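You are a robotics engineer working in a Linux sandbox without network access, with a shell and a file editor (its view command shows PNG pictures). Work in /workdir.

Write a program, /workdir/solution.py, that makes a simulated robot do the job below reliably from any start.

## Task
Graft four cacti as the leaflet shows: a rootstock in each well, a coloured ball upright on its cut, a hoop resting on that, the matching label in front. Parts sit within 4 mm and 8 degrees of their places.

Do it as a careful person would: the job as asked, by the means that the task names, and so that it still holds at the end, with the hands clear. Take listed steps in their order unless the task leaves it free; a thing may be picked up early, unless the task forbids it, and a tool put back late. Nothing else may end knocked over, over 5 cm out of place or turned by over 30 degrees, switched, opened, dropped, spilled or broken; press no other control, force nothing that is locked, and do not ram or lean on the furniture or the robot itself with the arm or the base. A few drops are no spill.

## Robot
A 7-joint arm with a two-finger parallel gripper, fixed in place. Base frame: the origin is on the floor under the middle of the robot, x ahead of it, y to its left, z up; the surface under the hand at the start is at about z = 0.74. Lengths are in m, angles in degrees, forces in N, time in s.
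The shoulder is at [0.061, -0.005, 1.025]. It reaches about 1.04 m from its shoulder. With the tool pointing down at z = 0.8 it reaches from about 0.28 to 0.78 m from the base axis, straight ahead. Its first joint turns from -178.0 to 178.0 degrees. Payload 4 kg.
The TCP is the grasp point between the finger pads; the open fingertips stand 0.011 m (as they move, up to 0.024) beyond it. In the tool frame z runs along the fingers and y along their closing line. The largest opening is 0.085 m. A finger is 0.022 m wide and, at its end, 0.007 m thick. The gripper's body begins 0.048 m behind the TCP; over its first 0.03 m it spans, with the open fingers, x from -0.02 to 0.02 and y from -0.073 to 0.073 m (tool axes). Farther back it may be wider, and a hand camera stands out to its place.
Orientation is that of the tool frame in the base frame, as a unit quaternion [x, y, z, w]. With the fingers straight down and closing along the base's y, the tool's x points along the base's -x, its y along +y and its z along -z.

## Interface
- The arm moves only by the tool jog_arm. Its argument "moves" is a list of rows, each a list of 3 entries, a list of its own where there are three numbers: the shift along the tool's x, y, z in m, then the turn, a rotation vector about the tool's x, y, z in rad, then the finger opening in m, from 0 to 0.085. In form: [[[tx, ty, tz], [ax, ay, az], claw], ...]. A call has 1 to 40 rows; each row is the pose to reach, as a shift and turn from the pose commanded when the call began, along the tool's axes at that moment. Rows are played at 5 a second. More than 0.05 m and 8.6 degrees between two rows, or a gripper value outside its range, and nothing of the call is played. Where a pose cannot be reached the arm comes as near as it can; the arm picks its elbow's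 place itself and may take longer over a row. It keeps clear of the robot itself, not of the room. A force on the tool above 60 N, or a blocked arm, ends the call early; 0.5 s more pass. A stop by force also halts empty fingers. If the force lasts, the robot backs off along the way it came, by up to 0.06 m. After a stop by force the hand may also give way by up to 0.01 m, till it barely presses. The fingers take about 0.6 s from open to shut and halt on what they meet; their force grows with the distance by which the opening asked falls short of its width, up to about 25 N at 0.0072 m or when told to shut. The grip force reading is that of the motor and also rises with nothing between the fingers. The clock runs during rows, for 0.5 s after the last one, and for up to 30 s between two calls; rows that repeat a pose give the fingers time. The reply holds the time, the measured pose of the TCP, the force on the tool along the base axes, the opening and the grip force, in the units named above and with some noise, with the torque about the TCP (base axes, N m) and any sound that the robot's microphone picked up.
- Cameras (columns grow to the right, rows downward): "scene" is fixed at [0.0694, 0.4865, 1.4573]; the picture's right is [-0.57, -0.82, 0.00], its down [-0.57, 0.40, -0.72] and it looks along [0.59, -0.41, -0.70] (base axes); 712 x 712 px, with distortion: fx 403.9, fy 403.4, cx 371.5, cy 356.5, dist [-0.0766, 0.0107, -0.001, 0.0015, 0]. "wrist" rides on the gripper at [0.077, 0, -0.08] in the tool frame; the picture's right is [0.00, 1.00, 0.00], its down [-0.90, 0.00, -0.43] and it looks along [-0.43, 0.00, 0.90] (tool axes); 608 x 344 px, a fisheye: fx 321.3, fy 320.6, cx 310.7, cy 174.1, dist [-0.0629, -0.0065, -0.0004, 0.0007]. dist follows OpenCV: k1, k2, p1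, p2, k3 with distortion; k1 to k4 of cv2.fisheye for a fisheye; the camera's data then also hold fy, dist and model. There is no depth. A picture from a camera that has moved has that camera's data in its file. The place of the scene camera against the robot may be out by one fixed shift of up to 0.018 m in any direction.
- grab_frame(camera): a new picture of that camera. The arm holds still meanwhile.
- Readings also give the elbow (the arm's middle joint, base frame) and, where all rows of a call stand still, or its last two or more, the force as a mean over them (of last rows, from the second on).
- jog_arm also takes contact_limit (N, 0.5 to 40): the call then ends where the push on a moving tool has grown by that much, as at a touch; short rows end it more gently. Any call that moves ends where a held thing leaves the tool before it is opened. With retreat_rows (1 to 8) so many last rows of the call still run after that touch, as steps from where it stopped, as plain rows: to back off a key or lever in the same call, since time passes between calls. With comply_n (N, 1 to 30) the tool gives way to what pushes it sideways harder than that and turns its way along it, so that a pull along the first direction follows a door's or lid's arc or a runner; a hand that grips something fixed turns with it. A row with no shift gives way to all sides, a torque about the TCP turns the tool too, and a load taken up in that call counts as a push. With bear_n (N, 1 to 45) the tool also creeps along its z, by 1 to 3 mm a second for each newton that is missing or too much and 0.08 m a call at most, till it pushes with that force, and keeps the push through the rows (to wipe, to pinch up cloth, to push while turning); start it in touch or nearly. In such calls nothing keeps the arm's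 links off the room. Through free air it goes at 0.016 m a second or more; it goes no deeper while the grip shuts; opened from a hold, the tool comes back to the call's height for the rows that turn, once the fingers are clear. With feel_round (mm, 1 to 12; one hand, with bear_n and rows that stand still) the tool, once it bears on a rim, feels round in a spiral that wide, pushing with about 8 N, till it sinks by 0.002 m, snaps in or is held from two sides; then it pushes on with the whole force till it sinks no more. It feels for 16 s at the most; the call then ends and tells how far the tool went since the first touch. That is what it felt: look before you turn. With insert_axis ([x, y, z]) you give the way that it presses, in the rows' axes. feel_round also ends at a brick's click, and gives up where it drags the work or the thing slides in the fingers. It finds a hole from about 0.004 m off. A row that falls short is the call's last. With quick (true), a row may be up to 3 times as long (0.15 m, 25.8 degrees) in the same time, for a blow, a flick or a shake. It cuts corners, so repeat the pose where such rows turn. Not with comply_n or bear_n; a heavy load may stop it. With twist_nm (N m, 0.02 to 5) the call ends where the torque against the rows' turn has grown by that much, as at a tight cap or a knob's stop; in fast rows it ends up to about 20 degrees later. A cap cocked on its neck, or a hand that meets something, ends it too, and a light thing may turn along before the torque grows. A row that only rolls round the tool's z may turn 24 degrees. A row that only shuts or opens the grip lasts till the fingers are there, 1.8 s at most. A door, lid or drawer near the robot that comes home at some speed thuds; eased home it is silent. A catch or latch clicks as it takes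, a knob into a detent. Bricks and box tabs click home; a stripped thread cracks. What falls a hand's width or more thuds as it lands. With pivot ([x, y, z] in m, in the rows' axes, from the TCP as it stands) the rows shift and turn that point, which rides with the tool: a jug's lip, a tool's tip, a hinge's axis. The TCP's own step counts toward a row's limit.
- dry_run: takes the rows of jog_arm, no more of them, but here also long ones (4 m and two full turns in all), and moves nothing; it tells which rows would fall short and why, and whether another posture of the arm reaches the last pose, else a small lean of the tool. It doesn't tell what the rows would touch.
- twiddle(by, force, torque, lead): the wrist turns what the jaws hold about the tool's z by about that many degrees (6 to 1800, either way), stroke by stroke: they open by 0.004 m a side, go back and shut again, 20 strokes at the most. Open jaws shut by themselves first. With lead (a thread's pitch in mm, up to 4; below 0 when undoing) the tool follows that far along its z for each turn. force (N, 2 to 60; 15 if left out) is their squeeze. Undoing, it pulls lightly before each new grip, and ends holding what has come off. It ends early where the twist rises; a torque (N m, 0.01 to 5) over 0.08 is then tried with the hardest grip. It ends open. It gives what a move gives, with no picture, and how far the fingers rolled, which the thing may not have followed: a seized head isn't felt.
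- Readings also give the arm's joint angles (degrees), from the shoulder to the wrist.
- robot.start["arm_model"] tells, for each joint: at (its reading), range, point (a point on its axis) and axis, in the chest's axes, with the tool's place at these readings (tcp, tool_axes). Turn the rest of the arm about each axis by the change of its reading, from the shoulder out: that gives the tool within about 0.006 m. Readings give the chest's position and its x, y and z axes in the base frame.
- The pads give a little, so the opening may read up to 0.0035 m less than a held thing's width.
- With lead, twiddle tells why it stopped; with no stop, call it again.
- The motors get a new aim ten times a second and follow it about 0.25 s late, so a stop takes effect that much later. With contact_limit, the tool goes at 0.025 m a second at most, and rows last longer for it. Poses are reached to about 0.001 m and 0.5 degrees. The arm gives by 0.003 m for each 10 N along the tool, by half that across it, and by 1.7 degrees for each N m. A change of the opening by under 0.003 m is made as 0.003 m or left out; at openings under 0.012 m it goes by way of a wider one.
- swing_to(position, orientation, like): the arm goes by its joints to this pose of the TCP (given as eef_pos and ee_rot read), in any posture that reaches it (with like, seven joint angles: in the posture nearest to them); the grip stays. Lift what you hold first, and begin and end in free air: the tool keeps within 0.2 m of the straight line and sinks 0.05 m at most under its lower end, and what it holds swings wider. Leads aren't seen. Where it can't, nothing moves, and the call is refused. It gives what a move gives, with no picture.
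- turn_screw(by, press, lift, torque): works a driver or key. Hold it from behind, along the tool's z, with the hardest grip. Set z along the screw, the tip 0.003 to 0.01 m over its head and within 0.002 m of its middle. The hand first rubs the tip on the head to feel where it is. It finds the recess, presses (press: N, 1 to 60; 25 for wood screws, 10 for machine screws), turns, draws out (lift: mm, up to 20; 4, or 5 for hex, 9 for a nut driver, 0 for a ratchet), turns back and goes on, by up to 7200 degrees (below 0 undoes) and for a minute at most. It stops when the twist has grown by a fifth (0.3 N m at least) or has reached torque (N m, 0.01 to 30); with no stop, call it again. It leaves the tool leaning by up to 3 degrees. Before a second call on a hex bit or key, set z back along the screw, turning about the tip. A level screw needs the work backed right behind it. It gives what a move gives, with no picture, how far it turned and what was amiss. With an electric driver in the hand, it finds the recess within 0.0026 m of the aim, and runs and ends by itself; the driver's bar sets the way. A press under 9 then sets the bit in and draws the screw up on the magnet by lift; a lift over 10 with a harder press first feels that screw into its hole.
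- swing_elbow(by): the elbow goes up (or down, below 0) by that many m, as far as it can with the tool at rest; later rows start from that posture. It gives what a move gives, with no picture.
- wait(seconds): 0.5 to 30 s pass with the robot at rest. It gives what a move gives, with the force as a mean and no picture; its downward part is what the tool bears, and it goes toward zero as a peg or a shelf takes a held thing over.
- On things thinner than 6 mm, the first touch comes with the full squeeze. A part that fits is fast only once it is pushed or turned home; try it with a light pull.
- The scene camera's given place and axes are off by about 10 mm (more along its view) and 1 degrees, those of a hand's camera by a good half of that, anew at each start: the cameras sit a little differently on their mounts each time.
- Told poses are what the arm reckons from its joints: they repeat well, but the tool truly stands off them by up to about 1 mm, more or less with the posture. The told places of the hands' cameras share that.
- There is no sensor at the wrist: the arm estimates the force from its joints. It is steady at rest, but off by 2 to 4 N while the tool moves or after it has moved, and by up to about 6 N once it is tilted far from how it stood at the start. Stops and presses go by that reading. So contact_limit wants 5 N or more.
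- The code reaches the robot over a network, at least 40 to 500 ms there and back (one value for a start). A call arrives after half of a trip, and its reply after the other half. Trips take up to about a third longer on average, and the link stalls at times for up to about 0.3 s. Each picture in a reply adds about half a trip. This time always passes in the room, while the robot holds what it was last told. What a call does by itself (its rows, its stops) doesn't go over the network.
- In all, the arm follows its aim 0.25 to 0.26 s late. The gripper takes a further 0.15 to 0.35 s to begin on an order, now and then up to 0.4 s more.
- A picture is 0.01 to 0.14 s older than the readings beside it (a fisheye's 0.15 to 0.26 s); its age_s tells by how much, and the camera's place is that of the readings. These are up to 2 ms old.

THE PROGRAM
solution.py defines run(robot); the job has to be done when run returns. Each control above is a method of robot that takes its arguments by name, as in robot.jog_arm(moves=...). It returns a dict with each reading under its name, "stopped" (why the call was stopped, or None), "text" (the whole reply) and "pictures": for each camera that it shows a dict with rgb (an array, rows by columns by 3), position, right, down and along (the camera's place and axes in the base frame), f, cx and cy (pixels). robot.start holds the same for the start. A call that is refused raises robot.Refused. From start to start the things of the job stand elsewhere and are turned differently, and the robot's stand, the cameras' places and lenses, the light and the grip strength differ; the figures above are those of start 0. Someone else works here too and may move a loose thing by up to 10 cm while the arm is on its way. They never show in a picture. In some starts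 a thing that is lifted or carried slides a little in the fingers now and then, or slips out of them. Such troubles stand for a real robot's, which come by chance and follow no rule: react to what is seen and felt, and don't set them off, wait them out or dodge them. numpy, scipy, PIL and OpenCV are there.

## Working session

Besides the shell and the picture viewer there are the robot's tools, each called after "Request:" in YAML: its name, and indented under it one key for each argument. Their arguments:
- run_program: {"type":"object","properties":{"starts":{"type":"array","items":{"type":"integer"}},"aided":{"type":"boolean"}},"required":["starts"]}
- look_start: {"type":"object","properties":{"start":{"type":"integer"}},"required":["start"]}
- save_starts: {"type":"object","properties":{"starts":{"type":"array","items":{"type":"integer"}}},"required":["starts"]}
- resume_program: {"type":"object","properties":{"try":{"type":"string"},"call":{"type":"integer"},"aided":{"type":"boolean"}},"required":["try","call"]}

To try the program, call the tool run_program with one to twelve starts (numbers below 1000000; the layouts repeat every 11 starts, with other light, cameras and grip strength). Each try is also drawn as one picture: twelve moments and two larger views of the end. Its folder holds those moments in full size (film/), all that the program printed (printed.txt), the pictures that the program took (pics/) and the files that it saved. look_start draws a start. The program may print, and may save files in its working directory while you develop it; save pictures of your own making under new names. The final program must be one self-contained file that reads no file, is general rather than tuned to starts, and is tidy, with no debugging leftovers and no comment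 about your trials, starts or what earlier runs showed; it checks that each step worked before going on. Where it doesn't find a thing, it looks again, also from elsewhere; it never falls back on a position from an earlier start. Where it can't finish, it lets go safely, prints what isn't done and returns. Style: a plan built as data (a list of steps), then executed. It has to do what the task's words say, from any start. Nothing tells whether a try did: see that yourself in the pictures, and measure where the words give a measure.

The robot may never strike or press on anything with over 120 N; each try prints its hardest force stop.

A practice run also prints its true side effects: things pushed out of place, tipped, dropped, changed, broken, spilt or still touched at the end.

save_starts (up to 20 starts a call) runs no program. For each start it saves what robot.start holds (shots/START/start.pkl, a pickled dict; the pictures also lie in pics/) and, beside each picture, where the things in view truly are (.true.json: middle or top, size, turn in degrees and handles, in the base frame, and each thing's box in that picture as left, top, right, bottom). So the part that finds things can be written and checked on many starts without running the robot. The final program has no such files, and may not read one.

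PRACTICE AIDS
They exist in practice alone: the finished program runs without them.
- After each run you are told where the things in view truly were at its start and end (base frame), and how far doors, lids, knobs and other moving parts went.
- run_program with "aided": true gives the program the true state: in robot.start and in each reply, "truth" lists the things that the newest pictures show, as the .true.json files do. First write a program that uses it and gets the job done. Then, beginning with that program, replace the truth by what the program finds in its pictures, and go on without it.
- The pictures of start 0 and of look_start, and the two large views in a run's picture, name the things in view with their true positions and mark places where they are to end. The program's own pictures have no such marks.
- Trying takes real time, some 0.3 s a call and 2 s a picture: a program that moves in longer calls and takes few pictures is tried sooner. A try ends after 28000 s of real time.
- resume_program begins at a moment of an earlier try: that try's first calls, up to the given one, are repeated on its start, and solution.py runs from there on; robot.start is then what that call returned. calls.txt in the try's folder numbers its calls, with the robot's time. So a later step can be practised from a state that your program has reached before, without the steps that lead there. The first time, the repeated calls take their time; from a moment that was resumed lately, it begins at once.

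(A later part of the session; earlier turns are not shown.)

```bash
cd /workdir && cat src/50_arm.py src/60_bench.py
```

```text
# ---------------------------------------------------------------- the arm

FINGER_HALF = 0.011
WIDE_OPEN = 0.085
CAMERA = np.array([0.077, 0.0, -0.08])


def fingertip(opening):
    """How far the fingers reach beyond the TCP."""
    return np.interp(opening, [0.013, 0.03, 0.05, 0.07, 0.085],
                     [0.0244, 0.0237, 0.0213, 0.0163, 0.0111])


def pad_point(width, tilt, depth):
    """The tool point amid the pads that lies `depth` above their lowest corner."""
    sin, cos = abs(np.sin(np.radians(tilt))) + 1e-9, np.cos(np.radians(tilt))
    inward = min(depth / sin / 2, FINGER_HALF)
    return np.array([np.sign(tilt) * (FINGER_HALF - inward), 0,
                     fingertip(width) - (depth - inward * sin) / cos])


@lru_cache(maxsize=None)
def hand_points(width, gap):
    """Tool points that fill the hand, and the room that its fingers need to open by `gap`."""
    inner, outer, tip = width / 2 + 0.002, width / 2 + gap, fingertip(width)
    boxes = [(0.004, (-FINGER_HALF, FINGER_HALF), (inner, outer + 0.012), (tip - 0.036, tip)),
             (0.006, (-0.014, 0.014), (inner, outer + 0.030), (tip - 0.060, tip - 0.036)),
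             (0.008, (-0.022, 0.022), (0.0, 0.075), (-0.080, -0.046)),
             (0.012, (-0.043, 0.043), (0.0, 0.045), (-0.200, -0.080)),
             (0.010, (-0.066, -0.043), (0.0, 0.024), (-0.126, -0.078)),
             (0.010, (0.060, 0.104), (0.0, 0.022), (-0.124, -0.074)),
             (0.012, (0.043, 0.092), (0.0, 0.049), (-0.184, -0.144))]
    points = np.concatenate([box(*(np.linspace(low, high, 2 + int((high - low) / spacing))
                                   for low, high in sides)) for spacing, *sides in boxes])
    return np.concatenate([points, points * [1, -1, 1]])


class Arm:
    """Moves the hand through poses, and keeps track of its pose and of what it holds."""

    def __init__(self, robot):
        self.robot = robot
        self.reading = robot.start
        self.opening = min(float(robot.start["opening"]), WIDE_OPEN)
        self.load, self.fell_short = None, False
        model = robot.start["arm_model"]
        joints = np.array([*model["point"], model["tcp"]]) + robot.start["chest position"]
        self.shoulder = at_height(joints[0], joints[1][2])
        self.upper_arm, self.forearm, self.hand_length = np.linalg.norm(
            np.diff(joints[1::2], axis=0), axis=1)
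        self.adopt_measured()

    @property
    def hand(self):
        """The tool frame as measured."""
        axes = Rotation.from_quat(self.reading["ee_rot"]).as_matrix()
        return Frame(np.array(self.reading["eef_pos"], float), axes)

    @property
    def is_cramped(self):
        """Has the arm got into a posture from which it can't follow the planned ways?"""
        _, lean, swivel, _, roll, bend, _ = self.reading["joint angles"]
        return self.fell_short or min(lean, bend) < 0 or max(abs(swivel), abs(roll)) > 100

    def adopt_measured(self):
        self.aim, pose = self.hand, Pose.of(self.hand)
        turns = round((self.reading["joint angles"][6] + 180 - self.twist(pose)) / 360)
        self.pose = replace(pose, heading=pose.heading + 360 * turns)

    def wrist(self, pose):
        """The wrist as seen from the shoulder, with x along the forearm while the elbow is up."""
        place = pose.place - self.hand_length * pose.axes[:, 2] - self.shoulder
        stretch = np.linalg.norm(place)
        cosine = (stretch ** 2 + self.forearm ** 2 - self.upper_arm ** 2) / (2 * stretch * self.forearm)
        dip = np.arccos(np.clip(cosine, -1, 1)) - np.arcsin(place[2] / stretch)
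        return Frame(place, turn("z", azimuth(place)) @ turn("y", np.degrees(dip)))

    def twist(self, pose):
        """The angle of the last joint, counted from half a turn before its middle."""
        wrist, (_, closing, along) = self.wrist(pose), pose.axes.T
        forearm, plain = wrist.axes[:, 0], pose.heading - azimuth(wrist.place)
        return plain + wrapped(azimuth([np.cross(forearm, along) @ closing, -forearm @ closing]) - plain)

    def reaches(self, pose):
        """Can the arm take the pose with the elbow ahead of the shoulder and the wrist bent down?"""
        wrist = self.wrist(pose)
        onward, _, upward = pose.axes[:, 2] @ wrist.axes
        elbow = wrist.world([-self.forearm, 0, 0])
        return (0.29 < np.linalg.norm(wrist.place) < self.upper_arm + self.forearm - 0.014
                and elbow @ unit(at_height(wrist.place, 0)) > 0.03 and upward < -0.15 and onward > -0.28)

    def wound(self, pose, near, beyond=0):
        """The same pose with the heading nearest `near` that the last joint can turn to.

        By swinging out its elbow the arm gets a little `beyond` that joint's stops.
        """
        twist = self.twist(pose)
        twists = [t for t in (twist + 5) % 360 + np.array([-365, -5, 355])
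                  if -5 - beyond <= t <= 355 + beyond]
        return replace(pose, heading=min((pose.heading + t - twist for t in twists),
                                         key=lambda heading: abs(heading - near)))

    def swing(self, pose):
        """Go to a pose in free air with the elbow up, from any posture."""
        twist = self.twist(self.wound(pose, 0))
        like = [azimuth(pose.place - self.shoulder), 30, 0, 80, 0, 70, np.clip(twist, 10, 350) - 180]
        with suppress(self.robot.Refused):
            self.reading = self.robot.swing_to(
                position=pose.place.tolist(), like=[float(angle) for angle in like],
                orientation=Rotation.from_matrix(pose.axes).as_quat().tolist())
        self.fell_short = False
        self.adopt_measured()
        self.move(pose, beyond=0)

    def path(self, here, goals, speed, beyond=25):
        """Frames five to the second along straight, eased legs through the goals, and the last pose."""
        frames = []
        for goal in goals:
            goal = self.wound(goal, here.heading, beyond)
            shift, spin = goal.place - here.place, goal.heading - here.heading
            lean = goal.leaning - here.leaning
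            steps = max(np.linalg.norm(shift) / (0.2 * speed), np.linalg.norm([*lean, spin]) / 7.5)
            paces = np.ones(int(np.ceil(steps + 1e-9)))
            if speed > 0.05 and len(paces) > 1:
                paces = np.concatenate([[0.35], paces, [0.35]])
            for s in np.cumsum(paces) / paces.sum():
                upright = Pose(here.place + s * shift, here.heading + s * spin)
                frames.append(Frame(upright.place, rotation(here.leaning + s * lean) @ upright.axes))
            here = goal
        return frames + frames[-1:], here

    def play(self, goals, speed, beyond=25, **options):
        """Go through the goals; returns why the arm stopped early, or None."""
        frames, last = self.path(self.pose, goals, speed, beyond)
        for first in range(0, len(frames), 40):
            batch = frames[first:first + 40]
            rows = [[row.place.tolist(), np.radians(row.turning).tolist(), self.opening]
                    for row in (frame.within(self.aim) for frame in batch)]
            try:
                self.reading, self.aim = self.robot.jog_arm(moves=rows, **options), batch[-1]
            except self.robot.Refused as refusal:
                self.adopt_measured()
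                raise Trouble(f"a move was refused ({refusal})") from refusal
            stopped, miss = self.reading["stopped"], self.hand.within(self.aim)
            if self.load and ("left the tool" in (stopped or "")
                              or self.reading["opening"] < self.opening + 0.001):
                self.load = None
                self.adopt_measured()
                raise Trouble("it slipped out of the fingers")
            if stopped:
                self.adopt_measured()
                return stopped
            if np.linalg.norm(miss.place) > 0.008 or np.linalg.norm(miss.turning) > 2.5:
                note('  miss', miss.place, miss.turning, last, self.twist(last), self.reading['joint angles'])  # DEV
                self.fell_short = True
                self.adopt_measured()
                raise OutOfReach("a pose is out of reach")
        self.pose = last
        return None

    def move(self, *goals, speed=0.2, beyond=25):
        """Move through free air, and keep the elbow from sinking to one side."""
        stopped = self.play(goals, speed, beyond)
        if stopped:
            raise Trouble(f"the arm was held up ({stopped})")
        if speed > 0.05 and abs(self.reading["joint angles"][2]) > 38:
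            with suppress(self.robot.Refused):
                self.reading = self.robot.swing_elbow(by=0.3)
        miss = self.hand.within(self.aim)
        self.aim = self.aim.nudged(0.5 * np.append(miss.place, miss.turning))

    def feel_to(self, goal, speed=0.025, force=6.0):
        """Move gently; tells whether the hand met something on its way."""
        stopped = self.play([goal], speed, contact_limit=force)
        held_back = np.linalg.norm(self.hand.place - goal.place) > 0.0025
        if held_back:
            self.adopt_measured()
        return bool(stopped or held_back)

    def set_fingers(self, opening):
        """Open or shut the fingers; returns the opening that they come to."""
        self.opening = float(np.clip(opening, 0, WIDE_OPEN))
        self.play([self.pose] * 4, 0.05)
        return self.reading["opening"]


# ---------------------------------------------------------------- the bench

TRAVEL_HEIGHTS = (0.94, 0.92, 0.90)

# Hand poses in the block's frame, as x, y, z, heading and tilt.
HOME = (-0.02, 0.0, 1.0, 20, 0)
CALIBRATION_LOOKS = [(0.0, 0.0, 0.87, 15, 5), (-0.02, 0.0, 0.88, 90, 0),
                     (-0.04, 0.0, 0.87, 180, 0), (-0.02, 0.02, 0.89, 270, 10),
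                     (-0.02, 0.0, 0.93, 120, -15), (-0.02, -0.02, 0.93, 10, 20)]


class Bench:
    """The robot, and what it knows about its camera and the things on the table."""

    def __init__(self, robot):
        self.robot = robot
        self.arm = Arm(robot)
        self.mount, self.balance = np.zeros(6), np.ones(3)
        self.boards = {}
        self.seated = {}
        self.loose = []

    @property
    def block(self):
        return self.boards[BLOCK]

    @property
    def fixtures(self):
        return [Thing(board, frame) for board, frame in self.boards.items()]

    @property
    def parts(self):
        return [*self.seated.values(), *self.loose]

    def pose(self, x, y, z, heading, tilt, board=BLOCK):
        return Pose(self.boards[board].world([x, y, z]), self.boards[board].yaw + heading, tilt)

    def picture(self, camera="wrist"):
        return self.robot.grab_frame(camera=camera)["pictures"][camera]

    def look(self):
        return View(self.picture(), self.mount, self.balance, self.fixtures)

    def looks(self, poses, beyond=25):
        """Views from each of the poses that the arm can reach."""
        for pose in filter(self.arm.reaches, poses):
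            self.travel(pose, WIDE_OPEN, beyond)
            yield self.look()

    def block_sightings(self):
        """Pictures that may show the block, the handiest first."""
        yield self.picture("scene")
        yield self.picture()
        for bearing in (-15, -55, 25, -90, 60):
            self.arm.swing(Pose(turn("z", bearing) @ [0.5, 0, 1.05], bearing + 20, 10))
            yield self.picture()

    def find_block(self):
        """Find the block, and calibrate the hand camera on it."""
        for picture in self.block_sightings():
            self.boards[BLOCK] = spot_block(View(picture))
            if self.block and self.arm.reaches(self.pose(*HOME)):
                self.arm.swing(self.pose(*HOME))
                views = [self.look()]
                rough = spot_block(views[0])
                self.boards[BLOCK] = rough and refine_board(views[0], BLOCK, rough, 0.015, 6)
                if self.block:
                    break
        else:
            raise Trouble("the block is not found")
        for station in CALIBRATION_LOOKS:
            if self.arm.reaches(self.pose(*station)):
                self.arm.move(self.pose(*station), beyond=0)
                views.append(self.look())
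        self.mount, self.boards[BLOCK] = calibrate(views, self.block)
        self.balance = white_balance(views, self.block)

    def rooms(self, points):
        """How near the points come to the table and to each thing on it."""
        return np.array([min(points[:, 2].min() - TABLE, Shape.NEAR),
                         *(thing.distance(points) for thing in self.fixtures + self.parts)])

    def overhang(self, points, work):
        """How far the points reach behind the block and the work, where the leaflet may lean."""
        x, _, z = self.block.local(points).T
        foot = max(0.10, self.block.local(work)[0] + 0.03)
        return max(np.max(x - foot - 0.55 * (z - TABLE)), 0.0)

    def cost(self, pose, tool_points):
        """How cramped and awkward a pose is; infinite if it can't be taken."""
        above = pose.raised_to(max(pose.place[2] + 0.06, TRAVEL_HEIGHTS[-1]))
        if not (self.arm.reaches(pose) and self.arm.reaches(above)):
            return np.inf
        points = pose.frame.world(tool_points)
        rooms, twist = self.rooms(points), self.arm.twist(pose)
        if rooms.min() < -0.002:
            return np.inf
        return (np.sum(np.maximum(0.004 - rooms, 0) + 0.3 * (Shape.NEAR - rooms))
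                + 0.2 * self.overhang(points, pose.place) + 2e-6 * pose.tilt ** 2 + 1e-5 * abs(twist % 360 - 90))

    def vantage(self, target, camera):
        """A pose that puts the camera at a place with the target in its view, or None."""
        def suits(pose):
            x, y, z = (target - camera) @ pose.axes
            return (5 < azimuth([z, -x]) < 33 and abs(azimuth([z, y])) < 32 and self.arm.reaches(pose)
                    and 10 < self.arm.twist(pose) % 360 < 340
                    and not self.overhang(pose.frame.world(hand_points(WIDE_OPEN, 0)), target))

        poses = (Pose.bringing(CAMERA, camera, self.block.yaw + heading, tilt)
                 for heading in (60, 30, 90, 0, 120, -30, 150, 180, -60, 210)
                 for tilt in (10, 0, 20, -10, 30, 40))
        return next(filter(suits, poses), None)

    def looks_round(self, target):
        """Views of a place from above and from four sides, as far as the arm reaches."""
        outward = turn("z", azimuth(target))
        ring = np.array([[-0.12, -0.12, 0], [-0.12, 0.12, 0], [0, 0, 0], [0.09, 0.09, 0], [0.09, -0.09, 0]])
        for back in (0.0, -0.05, 0.05, -0.1, 0.1, 0.15, 0.2, 0.25):
            cameras = at_height(target, 1.02) + (ring - [back, 0, 0]) @ outward.T
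            poses = [pose for camera in cameras if (pose := self.vantage(target, camera))]
            if len(poses) >= 4:
                return list(self.looks(poses, beyond=0))
        return []

    def looks_close(self, target):
        """Views of a place from four sides, from as near as there is room."""
        poses = []
        for heading in azimuth(target) + np.array([30, 120, 210, 300]):
            rising = [Pose(target + z * UP, heading) for z in (0.04, 0.06, 0.09, 0.13)]
            poses += [pose for pose in rising if self.cost(pose.shifted(-0.008 * UP),
                                                           hand_points(WIDE_OPEN, 0.008)) < np.inf][:1]
        return list(self.looks(poses, beyond=0))

    def above(self, pose):
        """The pose, raised till the hand is clear of all that stands on the table."""
        raised = [pose.raised_to(max(z, pose.place[2])) for z in TRAVEL_HEIGHTS]
        return next(filter(self.arm.reaches, raised), raised[-1])

    def travel(self, goal, opening, beyond=0):
        """Take the empty hand up, across and down to a pose."""
        arm = self.arm
        if arm.pose.place[2] < self.above(arm.pose).place[2] - 0.002:
            with suppress(OutOfReach):
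                arm.move(self.above(arm.pose))
        if arm.is_cramped:
            note('  !! cramped', arm.reading['joint angles'])  # DEV
            arm.swing(self.pose(*HOME))
        arm.opening = opening
        arm.move(self.above(goal), goal, beyond=beyond)

    def carry(self, goal, corners):
        """Take the held part round corners (x, y in the block's frame) to a pose, as low as is safe."""
        here, load = self.arm.pose, self.arm.load
        part = load.held.world(load.part.shape.points)

        def room(hand):
            sagging = hand.world(part) - load.part.slide * UP
            return self.rooms(np.concatenate([hand.world(load.hand), sagging])).min()

        enough = min(0.003, room(goal.frame) - 0.002)
        for lift in load.part.hover + np.arange(0, 0.2, 0.006):
            first = here.shifted(lift * UP)
            last = goal.raised_to(max(goal.place[2], first.place[2]))
            way = [pose.raised_to(first.place[2]).shifted(
                       at_height(self.block.world([*corner, 0]) - pose.frame.world(load.held.place), 0))
                   for corner, pose in zip(corners, np.repeat([first, last], len(corners) // 2))]
            way += [pose.raised_to(last.place[2]) for pose in way[-1:]]
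            if all(room(hand) > enough for hand in self.arm.path(first, [*way, last], 0.05)[0]):
                break
        note('  carry lift', lift, first, last)  # DEV
        self.arm.move(first, speed=0.05)
        self.arm.move(*way, last, goal, speed=0.12)
```

```bash
cd /workdir && cat src/70_parts.py
```

```text
# ---------------------------------------------------------------- the parts

LANE = -0.145  # parts travel along this line, over the bare table in front of the boards
SQUARE = 0.05  # fingers that close along a part's length by less than this can bring it upright
LEVEL_SHIFTS = (0.02, 0.02, 0, 0, 0, 0)
SEATED = (0.003, 0.003, 0.001, 0, 0, 0)
ANY_WAY = (0.01, 0.01, 0.01, 15, 15, 15)


@dataclass(frozen=True)
class Grip:
    """The pose in which a part is taken, its frame within the hand, and where it is gripped."""
    part: object
    pose: Pose
    held: Frame
    point: np.ndarray
    width: float
    grazing: bool = False

    @property
    def opening(self):
        return min(self.width + 2 * self.part.gap, WIDE_OPEN)

    @property
    def hand(self):
        return hand_points(self.width, (self.opening - self.width) / 2)

    @property
    def is_square(self):
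        return abs(self.held.axes[1, 2]) < SQUARE

    @property
    def doubt(self):
        """The cost of a grip that is shallow, by one leg, or awkward to bring upright."""
        return (0.008 * self.grazing + 0.01 * (self.point[0] in LEGS)
                + 2e-6 * self.is_square * self.upright_tilt ** 2)

    def setting(self, seat, heading, tilt):
        """The pose that puts the part's foot where it is when it stands at `seat`."""
        foot = -self.part.foot * UP
        return Pose.bringing(self.held.world(foot), seat.world(foot), heading, tilt)

    @property
    def upright_tilt(self):
        """The hand's tilt at which the part is upright."""
        x, _, z = self.held.axes[:, 2]
        return azimuth([-z, -x])

    def standing(self, seat, spin):
        """The pose that stands the part at `seat`, turned by `spin`."""
        yaw = Pose(np.zeros(3), 0, self.upright_tilt).frame.carrying(self.held).yaw
        return self.setting(seat, seat.yaw + spin - yaw, self.upright_tilt)

    def laying(self, place, direction):
        """The pose that lays the part on the table at `place`, with its top towards `direction`."""
        side = np.sign(self.upright_tilt - self.pose.tilt)
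        tilt = self.upright_tilt - side * self.part.lying_lean
        return self.resting(place, Pose(place, direction + 90 - 90 * side, tilt))

    def resting(self, place, pose):
        """The pose, shifted till the part rests on the table at `place`."""
        lying = pose.frame.carrying(self.held)
        lowest = lying.world(self.part.shape.points)[:, 2].min()
        return pose.shifted(place - at_height(lying.world(self.part.middle), lowest))


@dataclass(frozen=True)
class Part:
    """A kind of part, drawn with z up about the point where it is gripped.

    That point is `foot` above its lower end and, when seated, `height` above the board, into
    which the part then reaches by `depth`. It may sag by `slide` in the fingers, which open by
    `gap` on either side of it and are shut by `squeeze` beyond its width.
    """
    colour: str = ""

    most_lean = 8

    def __str__(self):
        return f"{self.colour} {type(self).__name__.lower()}".strip()

    @property
    def paint(self):
        return COLOURS[self.colour]

    @property
    def probes(self):
        return [(self.paint, np.concatenate([filling(solid) for solid in self.shape.coloured]))]

    @property
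    def middle(self):
        return (self.shape.low + self.shape.high) / 2

    @property
    def hover(self):
        return self.depth + self.slide + 0.004

    def seat(self, board, frame, index):
        return frame.nudged([0, board.row[index], board.top + self.height, 0, 0, 0])

    def shows(self, view, frame):
        """The share of the part's core that has its colour in the picture, or 0 if another prevails."""
        points = filling(self.shape.coloured[0]) if self.colour else self.probes[0][1]
        core = frame.world(0.7 * points + 0.3 * points.mean(0))
        own, *rivals = (view.hits(view.painted(paint), core).mean()
                        for paint in (self.probes[0][0], *(COLOURS.values() if self.colour else ())))
        return own * (own >= max(rivals, default=0))

    def fit(self, views, guess, freedom, others=()):
        """The part's frame from its outline, or None if that is not seen near the guess."""
        frame, support, _ = fit_outline(views, self, guess, freedom, others)
        note('   fit', self, len(views), frame, support, 'moved', (frame.place - guess.place) * 1000, truly(self, frame))  # DEV
        return frame if support > self.least_support else None

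    def sits(self, views, seat, slack, others=()):
        """The part's frame if the views show it at its seat, and else None."""
        if max(self.shows(view, seat) for view in views) < 0.2:
            return None
        frame = self.fit(views, seat, SEATED, others)
        return frame if frame and np.linalg.norm(frame.place - seat.place) < self.play + slack else None

    def spot(self, view, block, others):
        """The frames of such parts that the view shows standing on the table, the clearest first."""
        return []

    def make_out(self, views, around, others):
        """The frame of a part that is somewhere near `around` in any attitude, or None."""
        rough = rough_frame(views, self.probes, around, others)
        seats = [self.seat(board.kind, board.frame, index)
                 for board in views[0].boards for index in range(len(ORDER))]
        guesses = [*(rough.nudged([0, 0, 0, 0, 0, spin]) for spin in (0, 60, 120)),
                   *(seat for seat in seats if apart(seat.place, rough.place) < 0.025)]
        fits = [fit_outline(views, self, guess, ANY_WAY, others) for guess in guesses]
        note('   fits', fits)  # DEV
        return self.fit(views, max(fits, key=lambda fit: fit[2])[0], ANY_WAY, others)

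    def scrutinise(self, bench, views, frame):
        """The frame of a part that has been made out, after a closer look if that is needed."""
        return frame

    def confirm(self, view, thing):
        """The thing's frame if a closer view still shows it, and else None."""
        return thing.frame

    def grip(self, frame, point, tool_point, width, heading, tilt, grazing=False):
        pose = Pose.bringing(tool_point, frame.world(point), heading, tilt)
        return Grip(self, pose, frame.within(pose.frame), np.array(point, float), width, grazing)

    def fallen_grips(self, frame):
        """Grips across the part's length and, where its shape allows, in other directions."""
        headings = azimuth(frame.axes[:, 2]) + np.arange(0, 360, 30)
        return [grip for heading in headings
                for handle in self.handles(abs(turn("z", heading)[:, 1] @ frame.axes))
                for tilt in range(-55, 56, 5) for grip in self.holds(frame, *handle, heading, tilt)]

    def corners(self, start, end):
        """The way between two frames, all given in the block's frame."""
        return [(min(x, LANE), y) for x, y, _ in (start.place, end.place)]


class Plant(Part):
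    """A round part that stands free on the table."""
    spins = range(0, 360, 15)

    def spot(self, view, block, others):
        paint, points = self.probes[0]
        z, found = TABLE + self.foot, []
        for place in patches(view, view.painted(paint) * view.clear_of(others),
                             z + points[:, 2].mean(), (0.02, 0.02), block):
            frame, support, _ = fit_outline([view], self, Frame.upright(*place[:2], 0, z), LEVEL_SHIFTS)
            if support > self.least_support + 0.15 and self.shows(view, frame) > 0.4:
                found.append((support, frame))
        return [frame for _, frame in sorted(found, key=lambda pair: -pair[0])]

    def confirm(self, view, thing):
        frame = (thing.stands and self.fit([view], thing.frame, LEVEL_SHIFTS)) or thing.frame
        note('   shows', self.shows(view, frame))  # DEV
        return frame if self.shows(view, frame) > 0.45 and apart(frame.place, thing.frame.place) < 0.008 else None

    def standing_grips(self, frame):
        return [self.grip(frame, np.zeros(3), pad_point(self.width, tilt, self.slide), self.width,
                          heading, tilt)
                for heading, tilt in product(range(0, 360, 10), self.tilts)]

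    def handles(self, closing):
        """The points and widths at which fingers that close along `closing` can take the part."""
        return [(np.zeros(3), self.width)]

    def holds(self, frame, point, width, heading, tilt):
        yield self.grip(frame, point, [0, 0, fingertip(width) - 0.6 * self.slide], width, heading, tilt)

    def put_in(self, bench, board, index):
        """Lower the held part on to its seat."""
        arm = bench.arm
        frame = refine_board(bench.look(), board, bench.boards[board], least=3) or bench.boards[board]
        note('  board', (frame.place - bench.boards[board].place) * 1000, truly(self, arm.hand.carrying(arm.load.held)))  # DEV
        goal = arm.load.setting(self.seat(board, frame, index), arm.pose.heading, arm.pose.tilt)
        arm.move(goal.shifted(self.hover * UP), speed=0.04)
        met = (arm.feel_to(goal.shifted(self.slide * UP), 0.015)
               or arm.feel_to(goal.shifted(-0.007 * UP), 0.005, 5))
        note('  met', met, (arm.hand.place - goal.place) * 1000)  # DEV
        if not met or arm.hand.place[2] > goal.place[2] + self.slide + 0.003:
            raise Trouble("it does not come to rest on its seat")


class Rootstock(Plant):
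    CACTUS = lathe((0.0, 0.017), (0.045, 0.017), sides=12)
    shape = Shape((lathe((-0.045, 0.0198), (0.0, 0.0247)), lathe((-0.003, 0.0247), (0.0, 0.0247))),
                  (CACTUS,))
    paint, least_support = CLAY, 0.35
    probes = [(GREEN, filling(CACTUS * [0.6, 0.6, 0.7] + 0.005 * UP)),
              (CLAY, lathe(*((z, 0.023 + 0.1 * z) for z in (-0.04, -0.027, -0.014, -0.002)), sides=12))]
    foot, height, depth, play, lying_lean = 0.045, 0.019, 0.026, 0.004, 84
    width, slide, gap, squeeze = 0.050, 0.016, 0.008, 0.006
    tilts = (0, 10, 20, 26, 32, 40, -10, -20, -26, -32, -40)

    def handles(self, closing):
        return super().handles(closing) if closing[2] < SQUARE else []

    def corners(self, start, end):
        return []


class Ball(Plant):
    CRESTS = lathe(*(0.015 * turn("z", angle)[:2, 0] for angle in range(30, 151, 20)), sides=8)
    SPINES = lathe((-0.0052, 0.0153), (0.0, 0.0163), (0.0052, 0.0153), (0.0102, 0.0122), sides=8)
    shape = Shape((lathe((-0.011, 0.0100), (-0.006, 0.0135), (-0.002, 0.0147), (0.002, 0.0151),
                         (0.006, 0.0145), (0.011, 0.0118), (0.015, 0.0065)),))
    least_support, most_lean = 0.55, 25
    foot, height, depth, play, lying_lean = 0.011, 0.075, 0.0, 0.003, 88
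    width, slide, gap, squeeze = 0.030, 0.009, 0.007, 0.005
    tilts = (0, 10, 20, 30, -10, -20, -30)

    def scrutinise(self, bench, views, frame):
        """Only its spines tell which way up a ball is: the top has one more ring of them."""
        middle = frame.world(self.middle)
        aligned = align_ball(bench.looks_close(middle) or views, middle, self.CRESTS, self.SPINES)
        return aligned.nudged([*-self.middle, 0, 0, 0])


class Peg(Part):
    """A part that stands only in the holes of a board."""
    SEARCH = [(0, 0), *sorted(product(range(-3, 4), range(-2, 3)), key=np.linalg.norm)[:23]]
    spins = (0, 180)
    squeeze = 0.014

    def holds(self, frame, point, width, heading, tilt):
        heights = frame.world(point)[2] - np.array([TABLE, RACK.top, BLOCK.top])
        for depth in set(np.minimum(0.8 * heights[heights > 0], 0.008)):
            yield self.grip(frame, point, pad_point(width, tilt, depth), width, heading, tilt,
                            grazing=depth < 0.003)

    def settle(self, bench, board):
        """With the held part's foot on the board, learn how far it has sagged in the fingers."""
        arm = bench.arm
        frame = arm.hand.carrying(arm.load.held)
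        frame = replace(frame, place=at_height(frame.place, board.top + self.foot))
        note('  settle', (frame.within(arm.hand).place - arm.load.held.place) * 1000)  # DEV
        arm.load = replace(arm.load, held=frame.within(arm.hand))

    def looseness(self, grip):
        """A small step in each of the two ways in which the part may be off in the fingers."""
        return 0.003 * np.eye(2, 6)

    def put_in(self, bench, board, index):
        """Feel the held part into its holes."""
        arm, tilt = bench.arm, bench.arm.pose.tilt
        for attempt, steps in enumerate(self.SEARCH):
            if attempt < 2:
                view = bench.look()
                seen = self.remeasure(view, arm.hand.carrying(arm.load.held), arm.load)
                arm.load = replace(arm.load, held=seen.within(arm.hand))
                frame = refine_board(view, board, bench.boards[board]) or bench.boards[board]
                note('  board', (frame.place - bench.boards[board].place) * 1000, seen, truly(self, seen))  # DEV
                askew = wrapped(2 * (seen.yaw - frame.yaw)) / 2
                heading = arm.pose.heading - askew * (abs(askew) > 1)
            supposed = arm.load.held.nudged(steps @ self.looseness(arm.load), arm.load.point)
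            swung = wrapped(arm.hand.carrying(supposed).yaw - arm.hand.carrying(arm.load.held).yaw)
            goal = replace(arm.load, held=supposed).setting(self.seat(board, frame, index), heading - swung, tilt)
            above = goal.shifted((self.depth + 0.005 if attempt else self.hover) * UP)
            arm.move(above.raised_to(max(above.place[2], arm.pose.place[2])), above, speed=0.04)
            if not arm.feel_to(goal.shifted((self.depth - 0.007) * UP), 0.006):
                break
            note('  !! missed', (arm.hand.place - goal.place) * 1000, arm.reading['wrist_force'])  # DEV
            arm.move(above, speed=0.04)
            if attempt == 0:
                beside = above.shifted(frame.axes @ self.bare_wood(board))
                arm.move(beside, speed=0.04)
                if arm.feel_to(beside.shifted(-(self.slide + 0.012) * UP), 0.006):
                    self.settle(bench, board)
                arm.move(arm.pose.raised_to(above.place[2]), above, speed=0.04)
        else:
            raise Trouble("it does not find its holes")
        met = arm.feel_to(goal.shifted(0.004 * UP), 0.01)
        if not met and self.press:
            arm.feel_to(goal.shifted(-self.press * UP), 0.004, 5)
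        note('  met', met, (arm.hand.place - goal.place) * 1000)  # DEV


class Hoop(Peg):
    shape = Shape((box((-0.0457, 0.0457), (-0.0069, 0.0069), (-0.007, 0.004)),),
                  (lathe((-0.013, 0.011), (-0.007, 0.011), sides=12),
                   *(lathe((-0.130, LEG_RADIUS), (0.0, LEG_RADIUS), sides=6) + [x, 0, 0]
                     for x in LEGS)))
    paint, least_support = BLUE, 0.45
    foot, height, depth, play, lying_lean = 0.130, 0.104, 0.026, 0.010, 90
    width, slide, gap, press = 0.016, 0.022, 0.009, 0.004

    def rolled(self, frame, rolls):
        return [frame.nudged([0, aside, 0, roll, 0, 0]) for roll in rolls for aside in (-0.0005, 0, 0.0005)]

    def make_out(self, views, around, others):
        frame = rough_frame(views, self.probes, around, others)
        for rolls in (np.arange(0, 360, 0.7), np.arange(0, 360, 0.7), np.arange(-5, 5, 0.2)):
            frame, support, _ = fit_outline(views, self, frame, (0.01, 0.01, 0.01, 0, 15, 15), others)
            frame = align_legs(views, self.rolled(frame, rolls), LEGS, (0.014, 0.095),
                               bands=[np.linspace(-1, 1, 5)])
            note('   fit', self, len(views), frame, support)  # DEV
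        return frame if support > self.least_support else None

    def remeasure(self, view, frame, grip):
        if grip.width == self.width:
            frame = self.fit([view], frame, (0.01, 0.01, 0, 0, 0, 5)) or frame
            return align_legs([view], self.rolled(frame, np.arange(-7, 7.01, 0.2)), [-LEG_X], (0.014, 0.124))
        hoops = [frame.nudged(step * self.looseness(grip)[0] + [x, 0, 0, roll, 0, 0], grip.point)
                 for step in np.arange(-3, 3.1, 0.25) for roll in range(-6, 7) for x in (-3e-4, 0, 3e-4)]
        return align_legs([view], hoops, LEGS, (0.012 - grip.point[2], 0.126))

    def looseness(self, grip):
        if grip.width == self.width:
            return super().looseness(grip)
        across, swung = np.array([[0, 0.003, 0, 0, 0, 0], [0, 0, 0, 0, 0, 2.5]])
        return np.array([swung, across] if grip.point[0] else [across, swung])

    def bar_grip(self, frame, tilt):
        """The grip on the bar just in front of the pad."""
        lean = np.radians(tilt)
        ahead = 0.012 + 0.012 * np.tan(lean) + FINGER_HALF / np.cos(lean)
        return self.grip(frame, [-ahead, 0, 0], [0, 0, 0.007], self.width, frame.yaw, tilt)

    def standing_grips(self, frame):
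        return [self.bar_grip(frame, tilt) for tilt in range(10, 45, 3)]

    def handles(self, closing):
        """Both legs, one leg, or the bar beside the pad."""
        x, y, z = closing
        if x > 0.998:
            yield from (([0, 0, down], 2 * (LEG_X + LEG_RADIUS)) for down in (-0.05, -0.065))
        if z < SQUARE:
            yield from (([leg, 0, down], 2 * LEG_RADIUS) for leg in LEGS for down in (-0.05, -0.065))
        if max(y, z) > 0.9:
            yield from (([side, 0, -0.0015], 0.014 if y > z else 0.012) for side in (-0.024, 0.024))

    def bare_wood(self, board):
        return [0, -0.04 if board is BLOCK else 0.01, 0]

    def settle(self, bench, board):
        """Let a hoop that is held by its bar level itself on its two feet, and grip it anew."""
        arm = bench.arm
        super().settle(bench, board)
        if arm.load.width == self.width:
            frame, tilt, arm.load = arm.hand.carrying(arm.load.held), arm.load.pose.tilt, None
            arm.set_fingers(0.026)
            seen = self.fit([bench.look()], frame, LEVEL_SHIFTS) or frame
            frame = Frame.upright(*frame.world([frame.local(seen.place)[0], 0, -self.foot])[:2],
                                  frame.yaw, frame.place[2])
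            grip = self.bar_grip(frame, tilt)
            arm.move(grip.pose, speed=0.01)
            close_on(arm, grip)

    def corners(self, start, end):
        """An upright hoop leaves and enters the row between the plants or beside the block."""
        if max(start.lean, end.lean) > self.most_lean:
            return super().corners(start, end)
        (x0, y0, _), (x1, y1, _) = start.place, end.place
        way, limit = np.sign(y1 - y0), BLOCK.half_length + 0.03
        out, back = np.clip([y0 + 0.04 * way, y1 - 0.04 * way], -limit, limit)
        return [(x0, out), (LANE, out), (LANE, back), (x1, back)] if (back - out) * way > 0.05 else []


class Label(Peg):
    shape = Shape((box((-0.001, 0.001), (-0.017, 0.017), (-0.012, 0.012)),
                   box((-0.001, 0.001), (-0.006, 0.006), (-0.051, -0.012))))
    least_support = 0.4
    foot, height, depth, play, lying_lean = 0.052, 0.032, 0.020, 0.004, 90
    slide, gap, press = 0.020, 0.0055, 0.0

    def seat(self, board, frame, index):
        return super().seat(board, frame, index).nudged([board.slot_x, 0, 0, 0, 0, 0])

    def make_out(self, views, around, others):
        frame = super().make_out(views, around, others)
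        for level in (TABLE, RACK.top, BLOCK.top):
            if frame and abs(frame.place[2] - level - 0.001) < 0.003 and abs(frame.axes[2, 0]) > 0.99:
                flat = turn("z", azimuth(frame.axes[:, 2])) @ turn("y", 90)
                return Frame(at_height(frame.place, level + 0.001), flat)
        return frame

    def remeasure(self, view, frame, grip):
        """The camera sees a held label edge on, which tells nothing."""
        return frame

    def standing_grips(self, frame):
        """By its faces, with the hand leaning so that it fits between two hoops."""
        return [self.grip(frame, [0, 0.012, -0.008], [0, 0, fingertip(0)], 0.002, frame.yaw - 90, 19)]

    def handles(self, closing):
        """The head or the stake by its faces or its edges, or the whole by its ends."""
        x, y, z = closing
        if z < SQUARE:
            yield from (([0, 0, down], 0.002 if x > 0.8 else y * width)
                        for down, width in ((0.0, 0.034), (-0.035, 0.012)))
        if z > 0.97:
            yield [0, 0, -0.02], 0.063 * z

    def bare_wood(self, board):
        return [-0.008, 0, 0]
```

```bash
cd /workdir && cat src/80_handling.py src/85_stock.py src/90_run.py
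```

```text
# ---------------------------------------------------------------- handling

# Places in the block's frame where a part may be set down on the table.
SPOTS = np.array([[-0.19, -0.2, TABLE], [-0.19, 0.0, TABLE], [-0.19, 0.2, TABLE],
                  [-0.08, 0.30, TABLE], [0.02, 0.28, TABLE]])
HANDY = 95  # a part is laid with its top turned this far from the direction away from the robot


@dataclass(frozen=True)
class Berth:
    """A pose in which the held part can be let go, on the table or at a (board, index)."""
    pose: Pose
    socket: tuple = ()


def seat_berths(bench, grip, sockets, spins):
    return [Berth(grip.standing(grip.part.seat(board, bench.boards[board], index), spin), (board, index))
            for board, index in sockets for spin in spins]


def store_berths(bench, grip):
    """Where a part can stand until it is needed: a plant on the table, the others in the rack."""
    part = grip.part
    if not grip.is_square:
        return []
    if isinstance(part, Plant):
        return [Berth(grip.standing(bench.block.nudged([*spot + part.foot * UP, 0, 0, 0]), spin))
                for spot in SPOTS for spin in range(0, 360, 30)]
    seats = [part.seat(RACK, bench.boards[RACK], index) for index in range(len(RACK.row))]
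    free = [(RACK, index) for index, seat in enumerate(seats)
            if all(np.linalg.norm(seat.place - thing.frame.place) > 0.015 for thing in bench.loose)]
    return seat_berths(bench, grip, free, part.spins)


def lying_berths(bench, grip):
    """Where a fallen part can be laid so that it is handy to stand up."""
    return [Berth(grip.laying(place, azimuth(place) + HANDY))
            for place in bench.block.world(SPOTS) if grip.is_square]


def open_berths(bench, grip):
    """Where a part can be put down as it is, with room all round."""
    return [Berth(grip.resting(place, grip.pose)) for place in bench.block.world(SPOTS)]


def remedies(bench, thing):
    """The kinds of berths that bring a fallen or hemmed-in thing nearer to its seat, best first."""
    middle, top = thing.frame.world(thing.kind.middle), azimuth(thing.frame.axes[:, 2])
    in_the_open = any(apart(middle, place) < 0.03 for place in bench.block.world(SPOTS))
    handy = thing.frame.lean < 110 and abs(wrapped(top - azimuth(middle) - HANDY)) < 20
    return [store_berths, lying_berths, open_berths][:3 - in_the_open - (in_the_open and handy)]


def best_berth(bench, grip, berths):
    """The roomiest and nearest of the berths, or None if none can be used."""
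    points = np.concatenate([grip.hand, grip.held.world(grip.part.shape.points)])

    def cost(berth):
        return (bench.cost(berth.pose.shifted(0.002 * UP), grip.hand if berth.socket else points)
                + 0.02 * apart(berth.pose.place, grip.pose.place))

    best = min(berths, key=cost, default=None)
    return best if best and cost(best) < np.inf else None


def close_on(arm, grip):
    width = arm.set_fingers(grip.width - grip.part.squeeze)
    note('  width', width, arm.reading['grasp_force'], arm.reading['wrist_force'])  # DEV
    if not max(grip.width - 0.0038, 0.001) < width < grip.width + 0.003:
        raise Trouble("the fingers did not close on it")
    arm.load = grip


def pick(bench, thing, grip):
    arm, part = bench.arm, thing.kind
    bench.travel(grip.pose.shifted((0.04 + part.shape.high[2]) * UP), grip.opening)
    frame = part.confirm(bench.look(), thing)
    if frame is None:
        raise Trouble("it is no longer there")
    pose = grip.pose.shifted(frame.place - thing.frame.place)
    arm.move(pose.raised_to(arm.pose.place[2]), speed=0.05)
    if arm.feel_to(pose.shifted(0.004 * grip.grazing * UP)) and arm.hand.place[2] > pose.place[2] + 0.003:
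        raise Trouble("something is in the fingers' way")
    if grip.grazing:
        arm.feel_to(pose.shifted(-0.005 * UP), 0.002, 5)
        note('  grazed', (arm.hand.place - pose.place) * 1000, arm.reading['wrist_force'])  # DEV
        grip = replace(grip, held=frame.within(pose.raised_to(arm.hand.place[2]).frame))
    close_on(arm, grip)
    if isinstance(part, Plant) and thing.stands:
        held = (part.fit([bench.look()], frame, LEVEL_SHIFTS) or frame).within(arm.hand)
        if np.linalg.norm(held.place - grip.held.place) < 0.005:
            arm.load = replace(grip, held=Frame(held.place * [1, 0, 1], grip.held.axes))


def release(arm, opening):
    """Open the fingers and draw them back along themselves."""
    arm.load = None
    arm.set_fingers(opening)
    arm.move(arm.pose.shifted(-0.045 * arm.pose.axes[:, 2]), speed=0.05)


def deliver(bench, berth):
    """Take the held part to a berth and leave it there."""
    arm, part, held = bench.arm, bench.arm.load.part, bench.arm.load.held
    start, end = (pose.frame.carrying(held).within(bench.block) for pose in (arm.pose, berth.pose))
    bench.carry(berth.pose.shifted(part.hover * UP), part.corners(start, end))
    if berth.socket:
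        part.put_in(bench, *berth.socket)
    else:
        arm.feel_to(berth.pose.shifted(-0.01 * UP), 0.006, 5)
        note('  down', (arm.hand.place - berth.pose.place) * 1000)  # DEV
    release(arm, arm.load.opening)


def relocate(bench, thing, *choices):
    """Move a thing to a berth from the first choice that has one; tells whether there was a way to."""
    part = thing.kind
    grips = part.standing_grips(thing.frame) if thing.stands else part.fallen_grips(thing.frame)
    costs = np.array([bench.cost(grip.pose, grip.hand) + grip.doubt for grip in grips])
    grips = [grips[index] for index in np.argsort(costs)[:np.isfinite(costs).sum()]]
    loose, bench.loose = bench.loose, [other for other in bench.loose if other is not thing]
    for berths_for, grip in product(choices, grips):
        berth = best_berth(bench, grip, berths_for(bench, grip))
        if berth:
            note('  relocate', part, thing.frame, grip.pose, grip.width, berths_for.__name__, berth.pose, berth.socket[1:])  # DEV
            pick(bench, thing, grip)
            deliver(bench, berth)
            return True
    note('  no way', part, thing.frame, len(grips))  # DEV
    bench.loose = loose
    return False


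def let_go(bench):
    """After a mishap, put away what the hand holds and draw back."""
    arm = bench.arm
    try:
        berth = arm.load and best_berth(bench, arm.load, store_berths(bench, arm.load))
        if berth:
            deliver(bench, berth)
            return
    except Trouble as trouble:
        print(f"While putting a part away: {trouble}.")
    try:
        if arm.load:
            arm.feel_to(arm.pose.raised_to(TABLE), 0.015)
        release(arm, max(arm.opening, arm.reading["opening"] + 0.012 * (arm.reading["grasp_force"] > 3)))
    except Trouble as trouble:
        print(f"While letting go: {trouble}.")


# ---------------------------------------------------------------- taking stock

# Hand poses as x, y, z, heading and tilt, in the frame of the block or, for RACK_LOOK, the rack.
BLOCK_LOOKS = [(-0.06, 0.07, 0.95, 0, 22), (-0.06, -0.07, 0.95, 0, 22)]
RACK_LOOK = (-0.085, 0.005, 0.955, 0, 25)
RACK_SEARCH = [(-0.08, -0.33, 0.96, 0, 25), (-0.08, -0.25, 1.02, -30, 20), (-0.08, 0.33, 0.96, 20, 25)]
PLANT_SEARCH = [(-0.02, 0.29, 0.98, 25, 8), (-0.10, 0.30, 0.98, 100, 0), (0.04, 0.27, 0.97, 60, 10),
                (-0.16, 0.30, 0.98, 40, 0), (-0.14, 0.12, 0.96, 90, 0)]
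TABLE_SEARCH = box((-0.16, 0.0, 0.14), (-0.4, -0.2, 0.0, 0.2, 0.42), (TABLE,))
LEAFLET = 0.2  # patches of colour farther back than this are taken for the leaflet's pictures


def missing(bench):
    """How many of each kind of part are neither seated nor known to lie anywhere."""
    return Counter(step.part for step in PLAN) - Counter(thing.kind for thing in bench.parts)


def find_rack(bench):
    """Find the rack by the labels and hoops that stand in it."""
    for view in bench.looks(bench.pose(*station) for station in RACK_SEARCH):
        bars = patches(view, view.painted(BLUE), RACK.top + Hoop.height, (0.09, 0.014), bench.block)
        if len(bars) >= len(RACK.row):
            rack = Frame.upright(*np.mean(bars[:len(RACK.row)], 0)[:2], bench.block.yaw)
            view.boards.append(Thing(RACK, rack))
            pairs = racked(view, rack, slack=0.01)
            shifts = [frame.place - thing.frame.place for thing, frame in pairs if thing.kind != Hoop()]
            note('  rack', rack, np.array(shifts) * 1000)  # DEV
            if len(shifts) >= 2:
                bench.boards[RACK] = replace(rack, place=rack.place + at_height(np.median(shifts, 0), 0))
                bench.loose += [thing for thing, _ in racked(view, bench.boards[RACK])]
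                return
    raise Trouble("the rack is not found")


def racked(view, rack, slack=0.002):
    """The things that stand in the rack's places, each with its frame as seen."""
    pegs = dict.fromkeys(step.part for step in PLAN if isinstance(step.part, Peg))
    things = [Thing(part, part.seat(RACK, rack, index)) for part in pegs for index in range(len(RACK.row))]
    return [(thing, frame) for thing in things if (frame := thing.kind.sits([view], thing.frame, slack))]


def find_plants(bench):
    """Find the rootstocks and balls that stand ready on the table."""
    for view in bench.looks(bench.pose(*station) for station in PLANT_SEARCH):
        for part in missing(bench):
            for frame in part.spot(view, bench.block, bench.parts) if isinstance(part, Plant) else []:
                if missing(bench)[part] and all(apart(frame.place, thing.frame.place) > 0.03
                                                for thing in bench.parts):
                    bench.loose.append(Thing(part, frame))
                    note('  spotted', part, frame, truly(part, frame))  # DEV
        if not any(isinstance(part, Plant) for part in missing(bench)):
            return


def check_block(bench):
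    """See which steps are done."""
    views = list(bench.looks(bench.pose(*station) for station in BLOCK_LOOKS))
    before, bench.seated = bench.seated, {}
    for step in reversed(PLAN):
        seat = step.part.seat(BLOCK, bench.block, step.well)
        frame = step.part.sits(views, seat, 0.002 * (step in before), bench.seated.values())
        if frame:
            bench.seated[step] = Thing(step.part, frame)


def check_rack(bench):
    """See what is left in the rack."""
    for view in bench.looks([bench.pose(*RACK_LOOK, board=RACK)]):
        bench.boards[RACK] = refine_board(view, RACK, bench.boards[RACK], least=4) or bench.boards[RACK]
        note('  rack', bench.boards[RACK].within(bench.block))  # DEV
        bench.loose = [thing for thing in bench.loose if isinstance(thing.kind, Plant) or not thing.stands]
        bench.loose += [thing for thing, _ in racked(view, bench.boards[RACK])]


def check_plants(bench):
    """Forget the plants that are no longer where they stood."""
    def is_gone(thing, view):
        x, _, z = bench.arm.hand.local(thing.frame.place) - CAMERA
        in_view = view.sees(view.project(thing.frame.place), 30) and azimuth([z, -x]) < 35
        return in_view and thing.kind.shows(view, thing.frame) < 0.1

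    for view in bench.looks([bench.pose(*PLANT_SEARCH[1])]):
        bench.loose = [thing for thing in bench.loose
                       if not (isinstance(thing.kind, Plant) and is_gone(thing, view))]


def examine(bench, part, place):
    """The part as it stands or lies near a place, seen from all round, or None."""
    views = bench.looks_round(place)
    frame = part.make_out(views, place, bench.parts) if views else None
    if frame is None or any(thing.distance(frame.place[None]) < 0.001 for thing in bench.parts):
        note('  examined', part, place, None, frame)  # DEV
        return None
    frame = part.scrutinise(bench, views, frame)
    note('  examined', part, place, frame, frame and truly(part, frame))  # DEV
    if frame.lean < part.most_lean:
        yaw = bench.block.yaw + (frame.yaw - bench.block.yaw + 90) % 180 - 90
        foot = frame.world(-part.foot * UP)
        x, y, _ = foot if isinstance(part, Peg) else frame.place
        frame = Frame.upright(x, y, yaw, TABLE + part.foot if foot[2] < TABLE + 0.005 else frame.place[2])
    return Thing(part, frame)


def traces(bench, part, near):
    """Places where a part may be, from looks over the table that begin near a place."""
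    targets = [at_height(near, TABLE), *bench.block.world(TABLE_SEARCH)]
    for target in sorted(targets, key=lambda target: apart(target, near)):
        cameras = (at_height(target, 1.03) - back * unit(at_height(target, 0))
                   for back in (0.03, 0.1, -0.04, 0.2))
        poses = [pose for camera in cameras if (pose := bench.vantage(target, camera))]
        for view in bench.looks(poses[:1], beyond=0):
            yield from (frame.place for frame in part.spot(view, bench.block, bench.parts))
            mask = view.painted(part.probes[0][0]) * view.clear_of(bench.parts)
            yield from (place for place in patches(view, mask, RACK.top, (0.012, 0.012), bench.block)
                        if apart(place, target) < 0.2 and bench.block.local(place)[0] < LEAFLET)


def search(bench, part, near):
    """A part that has gone astray, or None."""
    tried = []
    for place in traces(bench, part, near):
        if all(apart(place, other) > 0.05 for other in tried):
            tried.append(place)
            thing = examine(bench, part, place)
            if thing or len(tried) > 8:
                return thing
    return None


def take_stock(bench, vain_searches):
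    """Learn anew which parts are seated and where the others are."""
    near = bench.arm.pose.place
    check_block(bench)
    plants_left = any(isinstance(thing.kind, Plant) for thing in bench.loose)
    if plants_left:
        check_plants(bench)
    if not plants_left or any(isinstance(part, Peg) for part in missing(bench)):
        check_rack(bench)
    for part in sorted(missing(bench).elements(), key=lambda part: -part.foot):
        if vain_searches[part] < 2:
            note('  !! missing', part)  # DEV
            thing = search(bench, part, near)
            if thing:
                bench.loose.append(thing)
            else:
                vain_searches[part] += 1


# ---------------------------------------------------------------- the plan

@dataclass(frozen=True)
class Step:
    """A part and the well where it belongs; all steps of a stage come before the next stage."""
    stage: int
    part: Part
    well: int

    def __str__(self):
        return f"the {self.part} at well {self.well + 1}"


PLAN = [*(Step(1, Rootstock(), well) for well in reversed(range(len(ORDER)))),
        *(Step(2, Ball(colour), well) for well, colour in enumerate(ORDER)),
        *(Step(3, Hoop(), well) for well in range(len(ORDER))),
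        *(Step(4, Label(colour), well) for well, colour in enumerate(ORDER))]
MOST_TRIES = 8


def next_step(bench, tries):
    """The first step that is not done though those before it at its well are, or None."""
    undone = [step for step in PLAN if step not in bench.seated]
    due = [step for step in undone if tries[step] < MOST_TRIES
           and not any(other.well == step.well and other.stage < step.stage for other in undone)]
    return min(due, key=lambda step: (step.stage, tries[step] // 3), default=None)


def advance(bench, step):
    """Seat the step's part, or do the next thing that has to happen before that."""
    fallen = [thing for thing in bench.loose if not thing.stands]
    for thing in sorted(fallen, key=lambda thing: -thing.frame.place[2]):
        if relocate(bench, thing, *remedies(bench, thing)):
            return

    cover = Step(3, Hoop(), step.well)
    if step.stage < cover.stage and cover in bench.seated:
        hoop = Thing(cover.part, bench.seated.pop(cover).frame)
        if relocate(bench, hoop, store_berths):
            return
        raise Trouble("the hoop above it can't be taken off")

    def berths(bench, grip):
        return seat_berths(bench, grip, [(BLOCK, step.well)], step.part.spins if isinstance(step.part, Plant) else [0])

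    ready = [thing for thing in bench.loose if thing.kind == step.part and thing.stands]
    ready.sort(key=lambda thing: apart(thing.frame.place, bench.block.place))
    if not any(relocate(bench, thing, berths) for thing in ready):
        raise Trouble("it can't be reached" if ready else "it is not found standing")


def execute(bench):
    tries, vain_searches = Counter(), Counter()
    bench.find_block()
    find_rack(bench)
    find_plants(bench)
    current = not missing(bench)
    for _ in range(len(PLAN) * MOST_TRIES):
        step = None
        try:
            if not current:
                take_stock(bench, vain_searches)
            step, current = next_step(bench, tries), False
            if step is None:
                return
            note('==', step)  # DEV
            tries[step] += 1
            advance(bench, step)
        except Trouble as trouble:
            note('  TROUBLE', trouble)  # DEV
            print(f"Trouble with {step or 'looking round'}: {trouble}.")
            let_go(bench)


def run(robot):
    bench = Bench(robot)
    try:
        execute(bench)
    except (Trouble, robot.Refused) as trouble:
        note('  TROUBLE', trouble)  # DEV
        print(f"Can't go on: {trouble}.")
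        let_go(bench)
    undone = [str(step) for step in PLAN if step not in bench.seated]
    print(f"Not done: {', '.join(undone)}." if undone else "All four cacti are grafted.")
```

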